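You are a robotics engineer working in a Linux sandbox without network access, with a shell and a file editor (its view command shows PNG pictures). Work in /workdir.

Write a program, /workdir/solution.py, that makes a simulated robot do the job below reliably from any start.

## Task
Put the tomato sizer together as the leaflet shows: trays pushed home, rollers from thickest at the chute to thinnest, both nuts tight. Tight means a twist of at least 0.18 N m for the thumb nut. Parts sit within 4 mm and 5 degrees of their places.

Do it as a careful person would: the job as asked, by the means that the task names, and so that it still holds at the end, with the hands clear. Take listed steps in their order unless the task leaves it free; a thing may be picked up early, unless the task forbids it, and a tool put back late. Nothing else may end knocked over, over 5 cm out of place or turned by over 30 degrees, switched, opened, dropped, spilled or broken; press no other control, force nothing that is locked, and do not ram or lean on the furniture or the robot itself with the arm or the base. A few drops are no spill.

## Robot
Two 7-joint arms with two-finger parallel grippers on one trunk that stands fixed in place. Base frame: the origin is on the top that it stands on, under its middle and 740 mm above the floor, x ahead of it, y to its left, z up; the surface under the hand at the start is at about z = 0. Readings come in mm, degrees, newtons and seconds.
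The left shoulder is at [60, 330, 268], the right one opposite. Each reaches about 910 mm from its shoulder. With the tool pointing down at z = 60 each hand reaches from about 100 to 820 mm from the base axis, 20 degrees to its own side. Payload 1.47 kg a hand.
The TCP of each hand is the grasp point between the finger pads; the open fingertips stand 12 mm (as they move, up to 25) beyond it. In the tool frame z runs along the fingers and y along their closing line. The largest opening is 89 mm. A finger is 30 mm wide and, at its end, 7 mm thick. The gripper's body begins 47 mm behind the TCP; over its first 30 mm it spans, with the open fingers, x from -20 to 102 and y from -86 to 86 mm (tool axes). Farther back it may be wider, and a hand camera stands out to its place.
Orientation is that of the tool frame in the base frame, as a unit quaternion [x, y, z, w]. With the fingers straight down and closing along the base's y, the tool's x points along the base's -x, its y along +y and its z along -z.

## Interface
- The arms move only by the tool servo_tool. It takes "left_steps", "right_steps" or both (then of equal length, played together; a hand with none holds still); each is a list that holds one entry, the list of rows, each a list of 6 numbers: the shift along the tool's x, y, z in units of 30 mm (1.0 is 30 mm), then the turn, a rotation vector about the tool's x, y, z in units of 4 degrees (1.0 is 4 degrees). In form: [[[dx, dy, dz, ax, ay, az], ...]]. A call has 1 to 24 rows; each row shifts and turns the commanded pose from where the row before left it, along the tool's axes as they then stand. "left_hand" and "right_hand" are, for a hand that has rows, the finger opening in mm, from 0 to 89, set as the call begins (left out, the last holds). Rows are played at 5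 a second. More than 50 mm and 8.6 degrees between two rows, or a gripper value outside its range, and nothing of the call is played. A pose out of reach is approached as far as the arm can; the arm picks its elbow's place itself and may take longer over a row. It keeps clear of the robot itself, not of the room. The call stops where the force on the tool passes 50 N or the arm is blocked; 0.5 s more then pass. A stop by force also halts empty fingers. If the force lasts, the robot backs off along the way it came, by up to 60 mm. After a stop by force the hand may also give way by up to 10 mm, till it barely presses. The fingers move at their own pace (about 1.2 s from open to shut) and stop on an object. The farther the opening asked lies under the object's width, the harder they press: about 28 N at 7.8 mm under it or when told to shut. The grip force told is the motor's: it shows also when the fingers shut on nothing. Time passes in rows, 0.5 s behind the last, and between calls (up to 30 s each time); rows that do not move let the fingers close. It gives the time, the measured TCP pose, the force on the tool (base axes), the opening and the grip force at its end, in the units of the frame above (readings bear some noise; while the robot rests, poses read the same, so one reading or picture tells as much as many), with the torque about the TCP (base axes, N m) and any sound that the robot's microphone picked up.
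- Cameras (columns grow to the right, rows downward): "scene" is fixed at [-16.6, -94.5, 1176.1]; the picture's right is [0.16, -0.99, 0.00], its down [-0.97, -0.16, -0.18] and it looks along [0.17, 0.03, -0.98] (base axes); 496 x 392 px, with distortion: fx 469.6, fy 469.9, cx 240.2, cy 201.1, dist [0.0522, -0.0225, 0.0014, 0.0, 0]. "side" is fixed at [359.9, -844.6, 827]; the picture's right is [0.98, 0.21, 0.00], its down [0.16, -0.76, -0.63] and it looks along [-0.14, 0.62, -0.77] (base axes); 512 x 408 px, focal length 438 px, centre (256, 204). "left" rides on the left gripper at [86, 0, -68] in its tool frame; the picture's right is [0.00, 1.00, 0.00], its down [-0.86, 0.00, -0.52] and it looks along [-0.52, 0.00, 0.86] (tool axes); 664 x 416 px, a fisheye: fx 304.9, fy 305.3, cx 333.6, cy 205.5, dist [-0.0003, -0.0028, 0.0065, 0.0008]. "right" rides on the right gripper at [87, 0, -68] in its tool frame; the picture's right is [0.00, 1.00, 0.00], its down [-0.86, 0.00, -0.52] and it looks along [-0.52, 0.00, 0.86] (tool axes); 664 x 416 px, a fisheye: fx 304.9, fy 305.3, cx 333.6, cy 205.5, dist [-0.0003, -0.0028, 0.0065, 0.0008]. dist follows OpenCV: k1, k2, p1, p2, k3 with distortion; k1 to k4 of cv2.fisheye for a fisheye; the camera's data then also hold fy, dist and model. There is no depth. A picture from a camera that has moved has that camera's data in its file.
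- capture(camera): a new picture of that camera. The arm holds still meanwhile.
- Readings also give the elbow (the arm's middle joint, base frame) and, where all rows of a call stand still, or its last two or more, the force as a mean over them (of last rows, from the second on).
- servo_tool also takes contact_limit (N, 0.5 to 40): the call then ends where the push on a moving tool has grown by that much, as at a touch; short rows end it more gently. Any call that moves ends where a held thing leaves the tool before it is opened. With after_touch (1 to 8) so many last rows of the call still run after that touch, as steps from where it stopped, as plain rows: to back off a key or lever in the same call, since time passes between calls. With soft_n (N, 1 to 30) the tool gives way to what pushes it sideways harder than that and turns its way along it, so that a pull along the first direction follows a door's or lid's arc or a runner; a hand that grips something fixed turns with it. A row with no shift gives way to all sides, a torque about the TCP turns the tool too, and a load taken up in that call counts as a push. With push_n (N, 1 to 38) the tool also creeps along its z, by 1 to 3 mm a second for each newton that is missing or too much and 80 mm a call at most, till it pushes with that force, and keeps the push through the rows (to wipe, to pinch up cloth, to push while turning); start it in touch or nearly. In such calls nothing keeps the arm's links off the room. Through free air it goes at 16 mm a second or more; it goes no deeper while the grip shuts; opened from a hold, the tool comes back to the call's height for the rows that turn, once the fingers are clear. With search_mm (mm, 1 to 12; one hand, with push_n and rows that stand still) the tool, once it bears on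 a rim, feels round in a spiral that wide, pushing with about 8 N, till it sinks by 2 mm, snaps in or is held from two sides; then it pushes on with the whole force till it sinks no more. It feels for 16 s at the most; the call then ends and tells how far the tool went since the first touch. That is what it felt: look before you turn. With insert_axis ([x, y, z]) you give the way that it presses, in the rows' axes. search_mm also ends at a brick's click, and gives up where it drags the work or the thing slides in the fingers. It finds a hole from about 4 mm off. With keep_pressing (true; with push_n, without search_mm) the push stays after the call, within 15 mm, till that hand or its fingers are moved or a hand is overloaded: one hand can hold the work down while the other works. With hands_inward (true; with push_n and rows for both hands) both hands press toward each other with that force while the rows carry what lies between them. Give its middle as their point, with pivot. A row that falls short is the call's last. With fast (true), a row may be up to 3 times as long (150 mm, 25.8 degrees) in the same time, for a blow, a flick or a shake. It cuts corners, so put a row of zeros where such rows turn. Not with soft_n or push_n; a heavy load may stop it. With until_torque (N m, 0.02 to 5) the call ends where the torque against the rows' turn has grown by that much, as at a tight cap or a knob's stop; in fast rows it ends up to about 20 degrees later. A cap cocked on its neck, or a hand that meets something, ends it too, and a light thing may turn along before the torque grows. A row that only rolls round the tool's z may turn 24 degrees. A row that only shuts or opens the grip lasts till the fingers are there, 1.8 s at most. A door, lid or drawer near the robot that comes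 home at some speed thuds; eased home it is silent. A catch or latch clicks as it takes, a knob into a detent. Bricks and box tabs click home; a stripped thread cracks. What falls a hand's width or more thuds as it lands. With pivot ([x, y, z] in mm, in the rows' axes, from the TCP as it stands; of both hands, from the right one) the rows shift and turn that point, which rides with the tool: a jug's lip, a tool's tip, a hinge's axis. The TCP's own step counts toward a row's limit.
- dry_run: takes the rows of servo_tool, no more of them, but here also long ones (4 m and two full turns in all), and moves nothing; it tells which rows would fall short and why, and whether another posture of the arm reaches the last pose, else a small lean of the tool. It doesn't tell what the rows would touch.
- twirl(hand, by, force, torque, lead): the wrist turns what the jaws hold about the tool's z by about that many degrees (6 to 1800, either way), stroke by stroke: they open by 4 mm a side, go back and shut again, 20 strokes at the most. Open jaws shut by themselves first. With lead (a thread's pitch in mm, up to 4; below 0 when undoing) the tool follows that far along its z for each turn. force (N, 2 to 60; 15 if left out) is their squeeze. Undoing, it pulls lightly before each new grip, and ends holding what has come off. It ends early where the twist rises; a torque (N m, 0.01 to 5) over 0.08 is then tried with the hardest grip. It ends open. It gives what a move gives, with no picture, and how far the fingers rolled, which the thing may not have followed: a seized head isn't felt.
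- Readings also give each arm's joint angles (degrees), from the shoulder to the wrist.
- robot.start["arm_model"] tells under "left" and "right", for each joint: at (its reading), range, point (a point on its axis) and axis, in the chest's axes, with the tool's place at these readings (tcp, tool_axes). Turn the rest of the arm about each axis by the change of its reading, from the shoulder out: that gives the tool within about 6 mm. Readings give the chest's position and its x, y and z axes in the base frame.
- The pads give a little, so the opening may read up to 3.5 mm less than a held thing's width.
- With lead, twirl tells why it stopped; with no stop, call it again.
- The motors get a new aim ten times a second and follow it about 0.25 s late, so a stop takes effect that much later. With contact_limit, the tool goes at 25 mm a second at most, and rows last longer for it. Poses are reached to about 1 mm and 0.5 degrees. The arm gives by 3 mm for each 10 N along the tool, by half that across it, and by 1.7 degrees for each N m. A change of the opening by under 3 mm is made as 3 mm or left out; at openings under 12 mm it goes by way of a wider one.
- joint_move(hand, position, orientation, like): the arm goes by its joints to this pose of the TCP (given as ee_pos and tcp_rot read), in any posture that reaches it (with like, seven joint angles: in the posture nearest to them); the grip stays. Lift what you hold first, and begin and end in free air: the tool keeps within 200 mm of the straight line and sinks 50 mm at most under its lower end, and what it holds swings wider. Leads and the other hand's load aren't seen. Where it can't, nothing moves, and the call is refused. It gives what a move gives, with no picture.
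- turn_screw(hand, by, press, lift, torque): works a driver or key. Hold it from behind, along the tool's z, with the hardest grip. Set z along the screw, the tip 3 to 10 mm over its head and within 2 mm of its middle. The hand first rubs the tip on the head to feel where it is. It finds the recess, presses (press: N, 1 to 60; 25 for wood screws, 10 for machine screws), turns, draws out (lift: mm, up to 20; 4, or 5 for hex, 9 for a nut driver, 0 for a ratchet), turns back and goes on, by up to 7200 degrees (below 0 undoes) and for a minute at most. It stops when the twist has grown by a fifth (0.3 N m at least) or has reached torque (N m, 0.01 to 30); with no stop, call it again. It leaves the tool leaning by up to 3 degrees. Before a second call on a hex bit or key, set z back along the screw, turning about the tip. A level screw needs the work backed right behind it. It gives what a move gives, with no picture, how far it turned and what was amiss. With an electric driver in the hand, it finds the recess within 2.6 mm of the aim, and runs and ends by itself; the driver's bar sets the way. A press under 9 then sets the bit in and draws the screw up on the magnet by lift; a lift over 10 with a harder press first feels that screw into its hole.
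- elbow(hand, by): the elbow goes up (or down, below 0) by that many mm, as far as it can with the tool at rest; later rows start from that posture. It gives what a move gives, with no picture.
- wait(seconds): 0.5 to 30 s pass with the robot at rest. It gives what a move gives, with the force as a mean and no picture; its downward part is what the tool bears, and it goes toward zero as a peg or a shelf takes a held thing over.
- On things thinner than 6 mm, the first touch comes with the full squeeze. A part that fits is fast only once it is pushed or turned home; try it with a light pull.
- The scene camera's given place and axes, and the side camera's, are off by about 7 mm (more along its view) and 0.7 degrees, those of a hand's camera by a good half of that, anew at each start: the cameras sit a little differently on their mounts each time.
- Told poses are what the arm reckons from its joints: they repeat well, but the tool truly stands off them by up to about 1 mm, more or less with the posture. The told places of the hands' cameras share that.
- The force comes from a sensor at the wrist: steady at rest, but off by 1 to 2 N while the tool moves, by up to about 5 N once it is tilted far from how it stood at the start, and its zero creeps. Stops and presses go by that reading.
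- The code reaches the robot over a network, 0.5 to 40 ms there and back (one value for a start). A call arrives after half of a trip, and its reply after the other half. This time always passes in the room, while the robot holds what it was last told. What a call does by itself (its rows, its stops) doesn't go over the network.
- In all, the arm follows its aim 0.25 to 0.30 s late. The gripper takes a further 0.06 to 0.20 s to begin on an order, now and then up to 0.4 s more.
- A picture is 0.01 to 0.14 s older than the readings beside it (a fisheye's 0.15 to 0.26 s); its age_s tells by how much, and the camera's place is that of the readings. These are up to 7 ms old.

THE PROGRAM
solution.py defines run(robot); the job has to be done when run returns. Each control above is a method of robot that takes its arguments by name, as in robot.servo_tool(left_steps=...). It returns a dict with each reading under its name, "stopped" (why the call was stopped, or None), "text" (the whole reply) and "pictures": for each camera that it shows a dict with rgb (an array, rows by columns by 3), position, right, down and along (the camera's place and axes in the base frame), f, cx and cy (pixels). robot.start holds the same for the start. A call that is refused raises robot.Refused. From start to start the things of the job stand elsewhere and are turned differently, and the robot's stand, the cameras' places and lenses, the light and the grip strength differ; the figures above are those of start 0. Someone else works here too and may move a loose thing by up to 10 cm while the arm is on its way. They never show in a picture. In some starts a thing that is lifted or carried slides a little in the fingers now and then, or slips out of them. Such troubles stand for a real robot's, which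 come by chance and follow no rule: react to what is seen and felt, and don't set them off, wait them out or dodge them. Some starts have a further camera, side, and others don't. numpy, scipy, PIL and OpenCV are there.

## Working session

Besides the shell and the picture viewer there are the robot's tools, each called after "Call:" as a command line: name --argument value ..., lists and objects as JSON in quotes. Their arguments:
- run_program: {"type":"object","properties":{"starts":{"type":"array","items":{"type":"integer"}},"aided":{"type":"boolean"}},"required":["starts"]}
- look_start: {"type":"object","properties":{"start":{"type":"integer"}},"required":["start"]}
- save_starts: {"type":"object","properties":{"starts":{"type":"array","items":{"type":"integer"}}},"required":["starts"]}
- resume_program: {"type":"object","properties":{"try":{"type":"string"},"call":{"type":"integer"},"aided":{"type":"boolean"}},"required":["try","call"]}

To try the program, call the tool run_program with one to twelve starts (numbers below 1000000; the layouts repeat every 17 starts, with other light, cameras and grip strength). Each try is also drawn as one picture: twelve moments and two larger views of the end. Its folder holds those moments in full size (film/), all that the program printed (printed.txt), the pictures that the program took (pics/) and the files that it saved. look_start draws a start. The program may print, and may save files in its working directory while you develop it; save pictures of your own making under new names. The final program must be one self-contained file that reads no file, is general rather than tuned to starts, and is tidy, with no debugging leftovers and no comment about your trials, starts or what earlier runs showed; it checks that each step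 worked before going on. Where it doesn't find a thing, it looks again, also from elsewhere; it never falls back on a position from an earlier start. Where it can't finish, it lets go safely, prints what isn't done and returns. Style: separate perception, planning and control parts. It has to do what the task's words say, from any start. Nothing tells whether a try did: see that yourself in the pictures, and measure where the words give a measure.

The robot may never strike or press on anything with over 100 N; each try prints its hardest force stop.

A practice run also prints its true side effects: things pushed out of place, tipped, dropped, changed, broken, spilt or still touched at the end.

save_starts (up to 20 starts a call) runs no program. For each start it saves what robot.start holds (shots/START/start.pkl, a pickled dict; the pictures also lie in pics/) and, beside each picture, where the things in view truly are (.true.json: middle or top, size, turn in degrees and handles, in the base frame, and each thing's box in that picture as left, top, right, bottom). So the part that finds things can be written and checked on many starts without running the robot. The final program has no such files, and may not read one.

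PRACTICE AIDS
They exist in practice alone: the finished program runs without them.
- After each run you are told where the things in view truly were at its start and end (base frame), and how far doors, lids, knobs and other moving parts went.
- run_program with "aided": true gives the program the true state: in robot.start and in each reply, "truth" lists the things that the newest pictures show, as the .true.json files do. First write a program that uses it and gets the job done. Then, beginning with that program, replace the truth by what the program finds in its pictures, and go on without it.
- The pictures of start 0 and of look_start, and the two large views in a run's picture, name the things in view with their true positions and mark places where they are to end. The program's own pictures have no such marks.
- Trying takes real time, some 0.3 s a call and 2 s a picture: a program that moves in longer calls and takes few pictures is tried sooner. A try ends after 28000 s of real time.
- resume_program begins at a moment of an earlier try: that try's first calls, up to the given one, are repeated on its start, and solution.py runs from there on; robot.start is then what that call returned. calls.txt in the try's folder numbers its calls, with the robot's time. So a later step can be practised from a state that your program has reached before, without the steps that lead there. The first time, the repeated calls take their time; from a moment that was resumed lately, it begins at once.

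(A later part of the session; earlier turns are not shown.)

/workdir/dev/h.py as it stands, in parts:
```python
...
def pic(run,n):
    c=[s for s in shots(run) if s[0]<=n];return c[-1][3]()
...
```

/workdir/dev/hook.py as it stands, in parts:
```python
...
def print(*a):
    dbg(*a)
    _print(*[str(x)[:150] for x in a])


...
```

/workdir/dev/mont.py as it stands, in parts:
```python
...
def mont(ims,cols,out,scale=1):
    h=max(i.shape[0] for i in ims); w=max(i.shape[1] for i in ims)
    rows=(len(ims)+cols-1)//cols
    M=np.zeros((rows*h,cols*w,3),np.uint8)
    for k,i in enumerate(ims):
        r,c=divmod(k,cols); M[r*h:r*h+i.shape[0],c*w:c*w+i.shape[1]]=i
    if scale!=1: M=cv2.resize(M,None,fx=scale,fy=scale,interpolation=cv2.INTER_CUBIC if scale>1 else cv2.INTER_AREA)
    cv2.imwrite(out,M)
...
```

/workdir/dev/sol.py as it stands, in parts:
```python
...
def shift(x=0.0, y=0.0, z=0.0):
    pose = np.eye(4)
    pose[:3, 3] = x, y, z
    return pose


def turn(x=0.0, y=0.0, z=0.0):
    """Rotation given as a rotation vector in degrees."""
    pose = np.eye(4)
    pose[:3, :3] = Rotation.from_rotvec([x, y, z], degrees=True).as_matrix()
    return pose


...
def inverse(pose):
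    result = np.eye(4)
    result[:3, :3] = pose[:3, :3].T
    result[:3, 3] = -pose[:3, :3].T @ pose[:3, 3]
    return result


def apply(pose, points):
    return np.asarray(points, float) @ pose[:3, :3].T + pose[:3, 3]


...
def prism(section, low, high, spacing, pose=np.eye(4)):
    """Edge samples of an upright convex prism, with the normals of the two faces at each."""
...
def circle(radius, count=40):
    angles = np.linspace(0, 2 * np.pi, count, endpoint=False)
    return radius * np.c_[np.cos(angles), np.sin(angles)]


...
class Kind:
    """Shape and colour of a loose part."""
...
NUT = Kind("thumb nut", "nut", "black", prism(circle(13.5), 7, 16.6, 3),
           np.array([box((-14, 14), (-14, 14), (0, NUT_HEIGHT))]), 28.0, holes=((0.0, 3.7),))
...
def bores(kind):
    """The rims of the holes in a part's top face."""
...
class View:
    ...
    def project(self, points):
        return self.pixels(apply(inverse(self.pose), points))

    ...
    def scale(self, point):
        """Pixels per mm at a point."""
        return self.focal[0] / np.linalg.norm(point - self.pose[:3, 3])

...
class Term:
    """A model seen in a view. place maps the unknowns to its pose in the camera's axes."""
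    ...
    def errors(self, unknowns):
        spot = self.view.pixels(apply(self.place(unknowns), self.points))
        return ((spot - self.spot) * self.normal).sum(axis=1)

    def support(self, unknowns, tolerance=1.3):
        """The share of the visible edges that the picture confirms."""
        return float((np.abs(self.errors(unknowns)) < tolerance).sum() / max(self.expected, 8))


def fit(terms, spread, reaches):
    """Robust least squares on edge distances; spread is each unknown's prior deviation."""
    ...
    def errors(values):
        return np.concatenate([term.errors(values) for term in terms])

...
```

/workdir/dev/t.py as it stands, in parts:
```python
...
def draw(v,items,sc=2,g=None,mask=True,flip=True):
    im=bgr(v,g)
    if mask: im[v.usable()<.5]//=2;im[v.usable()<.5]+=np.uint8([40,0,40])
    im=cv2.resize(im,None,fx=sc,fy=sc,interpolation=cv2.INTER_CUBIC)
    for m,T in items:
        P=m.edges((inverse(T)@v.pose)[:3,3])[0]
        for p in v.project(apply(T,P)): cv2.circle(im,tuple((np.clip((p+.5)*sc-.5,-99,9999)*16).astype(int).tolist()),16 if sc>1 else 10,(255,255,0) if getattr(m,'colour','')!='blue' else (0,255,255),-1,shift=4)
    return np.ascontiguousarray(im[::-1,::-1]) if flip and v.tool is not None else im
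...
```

View /workdir/v/m1.png

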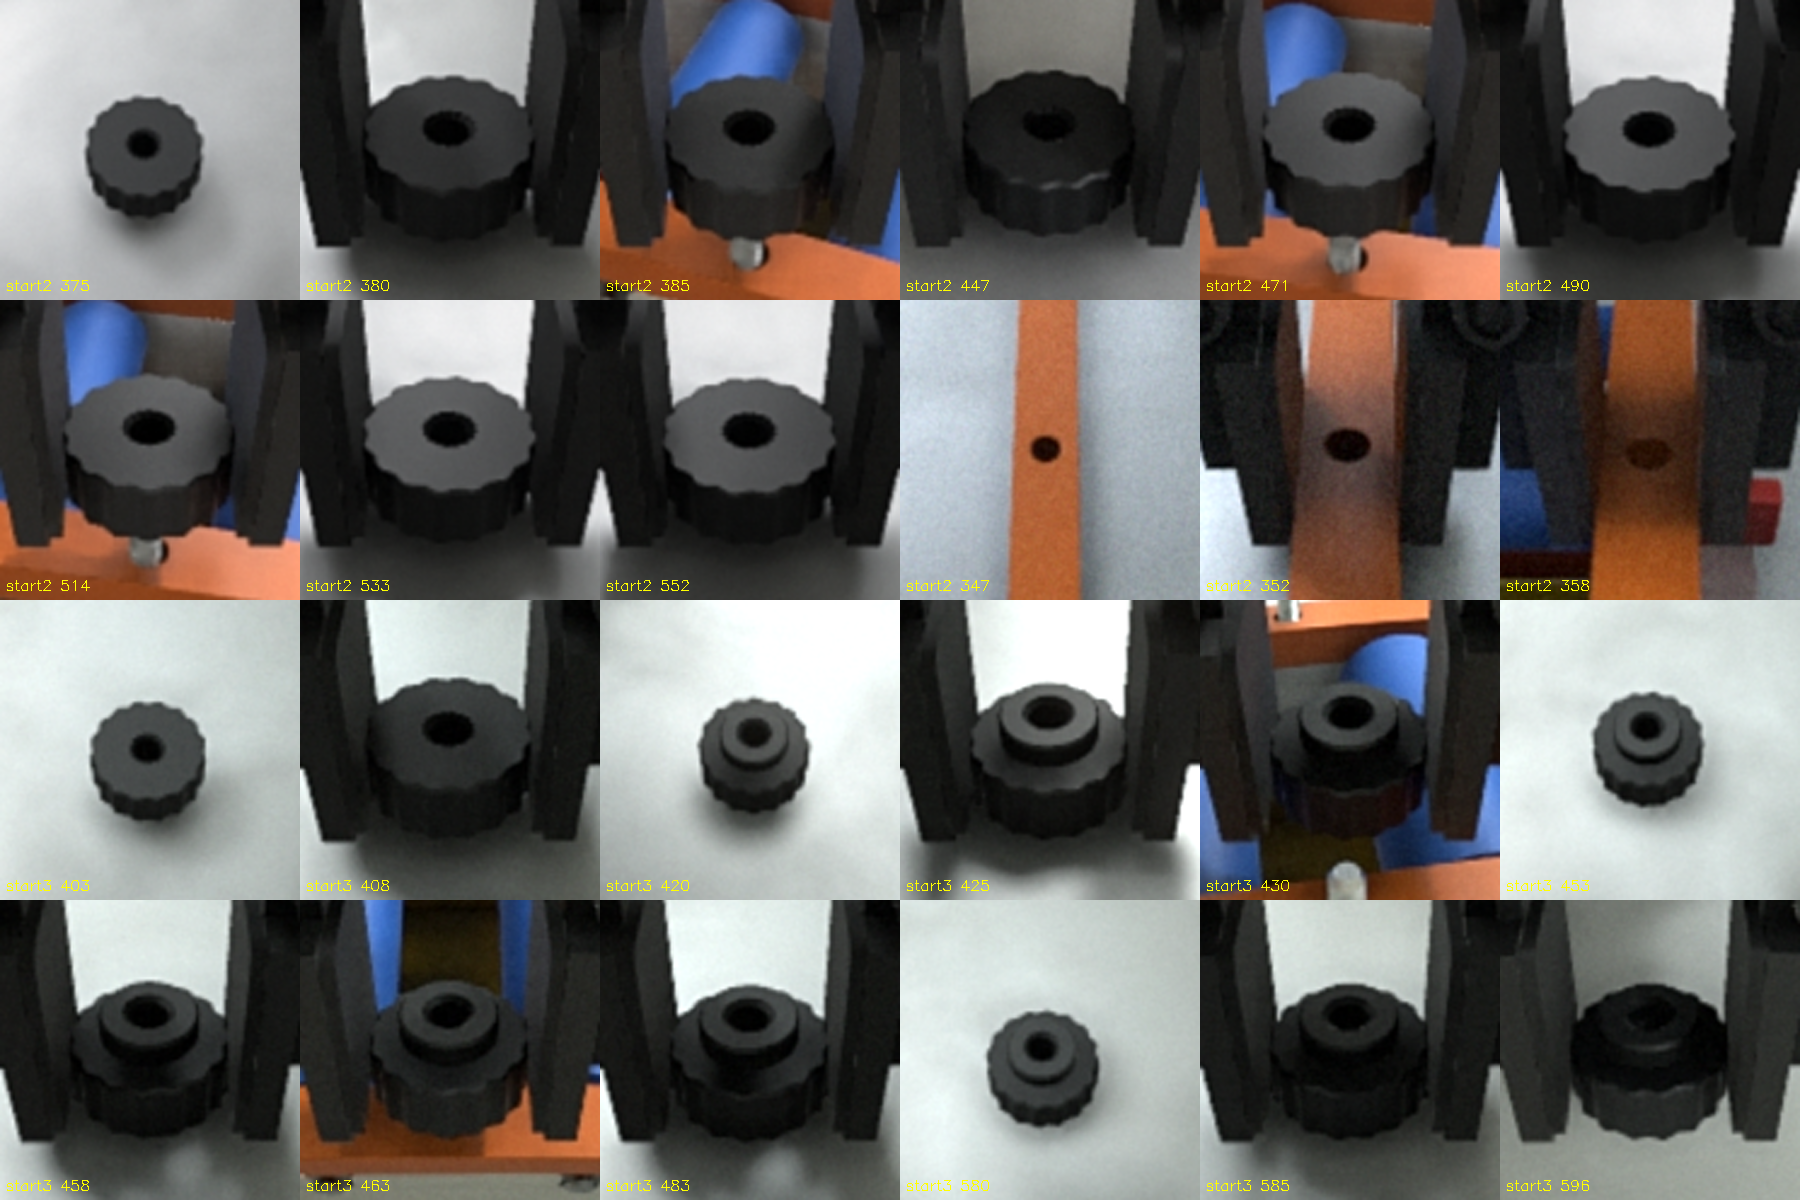

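```bash
cd /workdir && python dev/h.py calls 014_start5 152 175 | cut -c1-330; python dev/h.py calls 014_start3 279 300 | cut -c1-420; python dev/h.py pics 014_start2 80 85 014_start3 73 105 014_start5 156 014_start4 $(grep -m1 'refit thick roller' runs/014_start4/dbg.txt | sed 's/.*#//'); grep -m1 -B3 -A3 'refit thick roller' runs/014_start4/dbg.txt
```

```text
152 servo_tool 24 {'right_hand': 89.0} 264.4 [194.0, -285.2, 106.9] [0.4, -0.4, 0.4] 88.8 [ 11 -65  -1 180   5  72  30] []
153 servo_tool 1 {'right_hand': 89.0} 265.2 [194.2, -285.2, 107.2] [0.1, -0.4, 0.3] 88.8 [ 11 -64  -1 180   5  72  30] []
154 wait 0 {'seconds': 0.5} 266.2 [194.2, -285.2, 107.1] [0.1, -0.3, 0.0] 88.8 [ 11 -64  -1 180   5  72  30] []
155 capture {'camera': 'right'}
156 servo_tool 5 {'right_hand': 68.0} 267.9 [195.3, -284.9, 95.3] [-0.3, -0.4, -0.4] 68.0 [ -1 -63  16 181  20  71  19] []
157 servo_tool 12 {'contact_limit': 6} 268.9 [194.8, -284.7, 92.0] [0.1, -0.5, -0.1] 68.0 [ -6 -64  23 181  26  73  14] ["right hand out of reach, approached as far as the arm can: row 2 (row 2: the arm would meet the robot's body; short by 5.0 mm and 0.0 degrees)"]
158 servo_tool 1 {'right_hand': 78.0} 269.8 [194.8, -284.7, 92.0] [0.0, -0.6, 0.3] 78.0 [ -6 -64  23 181  26  72  14] []
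159 servo_tool 3 {} 271.0 [194.8, -284.7, 150.2] [0.2, -0.2, -0.1] 78.0 [ -9 -69  18 173  20  85  14] []
160 servo_tool 1 {'right_hand': 89.0} 271.9 [194.9, -284.7, 149.0] [-0.1, -0.2, -0.3] 88.8 [ -9 -69  18 173  20  85  14] []
161 wait 0 {'seconds': 0.5} 272.9 [194.9, -284.7, 149.0] [0.0, -0.2, -0.2] 88.8 [ -9 -69  18 173  20  85  14] []
162 capture {'camera': 'right'}
163 servo_tool 24 {'right_hand': 89.0} 280.1 [145.6, -648.8, 319.1] [0.3, -0.7, 0.1] 88.8 [-60 -30 -12 129  -6  80   6] []
164 servo_tool 1 {'right_hand': 89.0} 280.9 [145.8, -648.7, 319.1] [0.2, -0.7, -0.1] 88.8 [-60 -30 -12 129  -6  80   6] []
165 dry_run 24 {} ['left hand would fall short: row 10, 11, 12, 13 (row 10: the arm would meet the other arm; short by 124.0 mm and 3.0 degrees; another posture of the arm reaches the last pose)']
166 dry_run 24 {} ["left hand would fall short: row 10, 11, 12, 13 (row 10: the arm would meet the robot's body; short by 99.0 mm and 4.0 degrees; another posture of the arm reaches the last pose)"]
167 dry_run 24 {} ['left hand would fall short: row 10, 11, 12, 13 (row 10: the arm would meet the other arm; short by 124.0 mm and 3.0 degrees; another posture of the arm reaches the last pose)']
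168 dry_run 24 {} ["left hand would fall short: row 10, 11, 12, 13 (row 10: the arm would meet the robot's body; short by 99.0 mm and 4.0 degrees; another posture of the arm reaches the last pose)"]
169 dry_run 24 {} ['left hand would fall short: row 9, 10, 11, 12, 13, 14, 15, 16 (row 9: the arm would meet the other arm; short by 77.0 mm and 13.0 degrees; another posture of the arm reaches the last pose)']
170 dry_run 24 {} ['left hand would fall short: row 9, 10, 11, 12, 13, 14, 15 (row 9: the arm would meet the other arm; short by 66.0 mm and 12.0 degrees; another posture of the arm reaches the last pose)']
171 dry_run 24 {} ['left hand would fall short: row 10, 11, 12, 13 (row 10: the arm would meet the other arm; short by 102.0 mm and 3.0 degrees; another posture of the arm reaches the last pose)']
172 dry_run 24 {} ['left hand would fall short: row 9, 10, 11, 12, 13, 14, 15, 16 (row 9: the arm would meet the other arm; short by 77.0 mm and 13.0 degrees; another posture of the arm reaches the last pose)']
173 dry_run 24 {} ['every row is in reach']
174 servo_tool 24 {'right_hand': 89.0} 292.6 [193.9, -284.0, 107.1] [-0.1, -0.6, 0.0] 88.8 [ -6 -66  21 179  24  76  15] []
279 dry_run 23 {} ['every row is in reach']
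280 servo_tool 24 {'right_hand': 89.0} 452.8 [510.0, -361.4, 219.6] [-0.4, -0.1, -0.1] 88.9 [ 98 -64 -72 117 -59  93   8] []
281 servo_tool 24 {'right_hand': 89.0} 459.5 [273.5, 202.7, 171.3] [-0.4, -0.1, 0.0] 88.9 [ 80  23 -14  97   6  61 -77] ['right hand out of reach, approached as far as the arm can: row 24 (row 24: the arm would meet the other arm; short by 17.0 mm and 3.0 degrees)']
282 servo_tool 1 {'right_hand': 89.0} 460.2 [273.7, 202.6, 171.7] [-0.5, 0.0, -0.1] 88.9 [ 80  23 -14  97   6  61 -77] []
283 servo_tool 1 {} 461.0 [273.7, 202.6, 171.7] [-0.5, 0.0, 0.0] 88.9 [ 80  23 -14  97   6  61 -77] []
284 servo_tool 1 {'right_hand': 89.0} 461.7 [273.7, 202.5, 171.7] [-0.4, 0.0, 0.1] 88.9 [ 80  23 -14  97   6  61 -77] []
285 wait 0 {'seconds': 0.5} 462.7 [273.7, 202.6, 171.7] [-0.4, -0.1, 0.1] 88.9 [ 80  23 -14  97   6  61 -77] []
286 capture {'camera': 'right'}
287 dry_run 24 {} ['every row is in reach']
288 servo_tool 4 {'right_hand': 89.0} 464.5 [261.2, 212.5, 116.2] [-0.6, 0.2, -0.3] 88.9 [ 80  28 -12  99   7  54 -78] []
289 wait 0 {'seconds': 0.5} 465.5 [261.3, 212.4, 116.5] [-0.6, 0.0, -0.2] 88.9 [ 80  28 -12  99   7  54 -78] []
290 capture {'camera': 'right'}
291 servo_tool 5 {'right_hand': 40.0} 467.2 [260.9, 212.3, 103.0] [-0.3, 0.1, 0.1] 39.9 [ 79  29 -11 100   7  52 -78] []
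292 servo_tool 12 {'contact_limit': 6} 470.2 [261.8, 212.7, 45.9] [-0.5, 0.1, 0.2] 39.9 [ 80  34 -12 101   9  45 -79] []
293 servo_tool 1 {'right_hand': 0.0} 471.5 [261.7, 212.6, 45.8] [-0.8, -0.3, -0.1] 21.7 [ 80  34 -12 101   9  45 -79] []
294 wait 0 {'seconds': 0.5} 472.5 [261.8, 212.6, 45.8] [-0.9, -0.1, 0.1] 21.7 [ 80  34 -12 101   9  45 -79] []
295 capture {'camera': 'right'}
296 note hold
297 servo_tool 5 {} 474.2 [260.9, 212.1, 117.0] [-0.7, 0.1, -0.7] 21.7 [ 80  28 -12  99   6  54 -77] []
298 servo_tool 24 {} 475.0 [260.5, 212.3, 138.8] [-0.5, 0.1, -0.8] 21.7 [ 80  26 -12  98   5  57 -76] ['right hand out of reach, approached as far as the arm can: row 1 (row 1: the arm would meet the other arm; short by 14.0 mm and 0.0 degrees)']
299 servo_tool 2 {} 475.8 [260.7, 212.3, 140.5] [-0.6, 0.2, -1.0] 21.7 [ 80  26 -12  98   5  57 -76] ['right hand out of reach, approached as far as the arm can: row 1 (row 1: the arm would meet the other arm; short by 19.0 mm and 0.0 degrees)']
  confirm thickest roller [ 1.9 -0.   0.7  0.   0.1  0.1] 0.94 1.0 #202
  try left thick roller [ 194.8  -37.8   31.4 -202.1    0.    -0. ] [ 569.6  -53.3  117.9 -233.2   -0.    -0. ] 52.0 True True #204
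PLAN thick roller left 332.4 #205
  refit thick roller [ 1.5 -1.4  0.   0.   0.  -0.3] 0.46 1.0 #207
Trying again: the thick roller isn't where it was. #207
  try left thick roller [ 204.   -36.9   43.7 -200.9   -0.   -14. ] [ 573.2  -52.9  117.2 -232.7   -0.   -14. ] 52.0 True True #213
PLAN thick roller left 339.9 #214
```

View /workdir/v/m1.png

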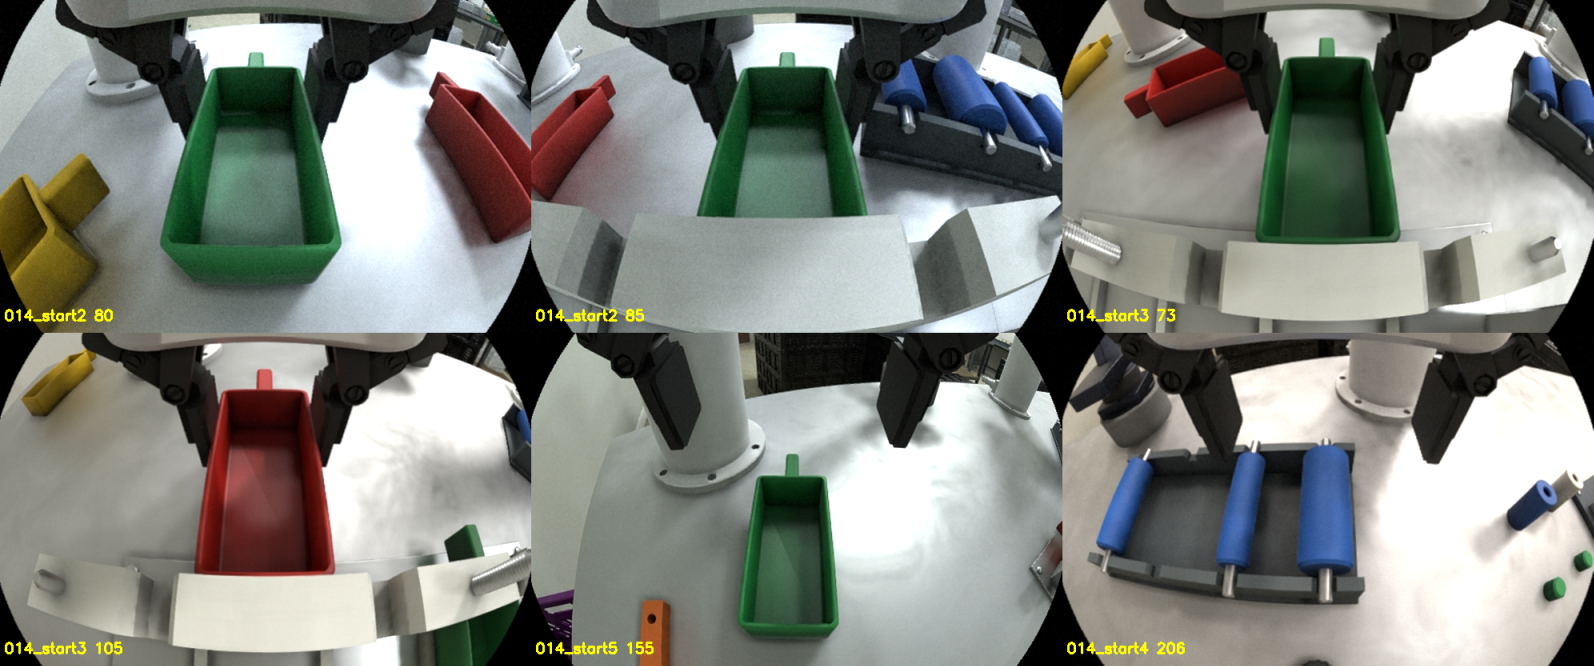

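```bash
cd /workdir && cat > dev/t10.py <<'E'
from h import *
def nut(R=13.7,z0=6,z1=17,rh=4,rb=8):
    return Kind('n','nut','black',np.vstack([prism(circle(R),z0,z1,3),prism(circle(rb),0,z0,3)]),NUT.boxes,28,holes=((0,rh),))
ims=[]
k=nut()
for run,ns in(('014_start2',(375,380,385,447,471,490)),('014_start3',(403,408,420,425,458,483))):
  for n in ns:
    v=pic(run,n);tip=apply(v.tool,[0,0,17]);t=min(v.truth,key=lambda t:np.linalg.norm((np.array(t['centre'])-tip)[:2]))
    T=shift(*t['centre'][:2],t['centre'][2] if t['centre'][2]>20 else 8.5)@turn(x=t['tilt'])@shift(z=-8.5)
    b=bores(k) if t['tilt']<90 else bores(k);Tb=T if t['tilt']<90 else T@shift(z=17)@turn(x=180)
    tm=Term(v,b,lambda x:inverse(v.pose)@shift(*x)@Tb);x=fit([tm],[1,1,0],(4,3,2));print(n,x,tm.errors(x).mean()/v.scale(T[:3,3]),tm.support(x))
    T=shift(*x)@T;Tb=shift(*x)@Tb
    im=draw(v,[(k,T),(b,Tb)],5,g=260/v.level,mask=False,flip=False);c=(v.project(apply(T,[0,0,8])[None])[0]*5).astype(int)
    ims.append(im[c[1]-220:c[1]+220,c[0]-220:c[0]+220][::-1,::-1])
mont(ims,4,'v/m1.png')
E
python dev/t10.py
```

```text
375 [-0.14  0.95  0.  ] 0.28467485576190665 1.0
380 [-0.37  1.34  0.  ] -0.031142333504400502 1.0
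385 [1.09 0.29 0.  ] -0.21049693379772277 0.2
447 [0.71 0.76 0.  ] -0.10126599746702684 0.85
471 [1.4  0.28 0.  ] -0.29703103432760364 0.25
490 [0.   0.54 0.  ] -0.027840261909679257 1.0
403 [-0.36 -0.43  0.  ] 0.22170411161806253 1.0
408 [-0.45 -0.27  0.  ] -0.04783222399704655 1.0Traceback (most recent call last):
  File "/workdir/dev/t10.py", line 8, in <module>
    v=pic(run,n);tip=apply(v.tool,[0,0,17]);t=min(v.truth,key=lambda t:np.linalg.norm((np.array(t['centre'])-tip)[:2]))
                                              ~~~^^^^^^^^^^^^^^^^^^^^^^^^^^^^^^^^^^^^^^^^^^^^^^^^^^^^^^^^^^^^^^^^^^^^^^
ValueError: min() iterable argument is empty
```

View /workdir/v/m1.png

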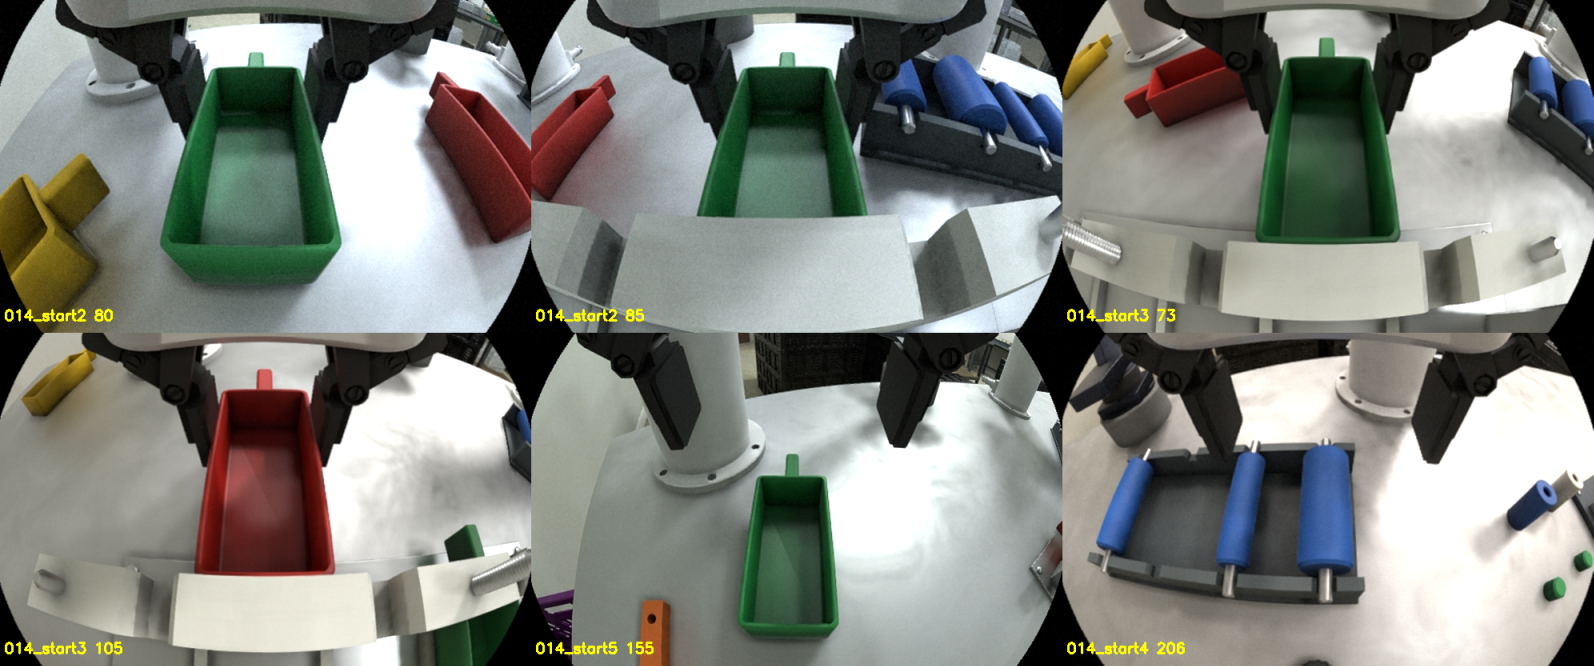

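```bash
cd /workdir && sed -i 's/(403,408,420,425,458,483)/(403,408,425,458,483,585)/' dev/t10.py && python dev/t10.py
```

```text
375 [-0.14  0.95  0.  ] 0.28467485576190665 1.0
380 [-0.37  1.34  0.  ] -0.031142333504400502 1.0
385 [1.09 0.29 0.  ] -0.21049693379772277 0.2
447 [0.71 0.76 0.  ] -0.10126599746702684 0.85
471 [1.4  0.28 0.  ] -0.29703103432760364 0.25
490 [0.   0.54 0.  ] -0.027840261909679257 1.0
403 [-0.36 -0.43  0.  ] 0.22170411161806253 1.0
408 [-0.45 -0.27  0.  ] -0.04783222399704655 1.0
425 [-0.47 -0.88  0.  ] -0.15983854797023853 1.0
458 [0.05 0.14 0.  ] -0.1518304315070634 1.0
483 [ 0.44 -0.06  0.  ] -0.16199744772419497 1.0
585 [0.31 0.23 0.  ] -0.06534313788825585 0.9
```

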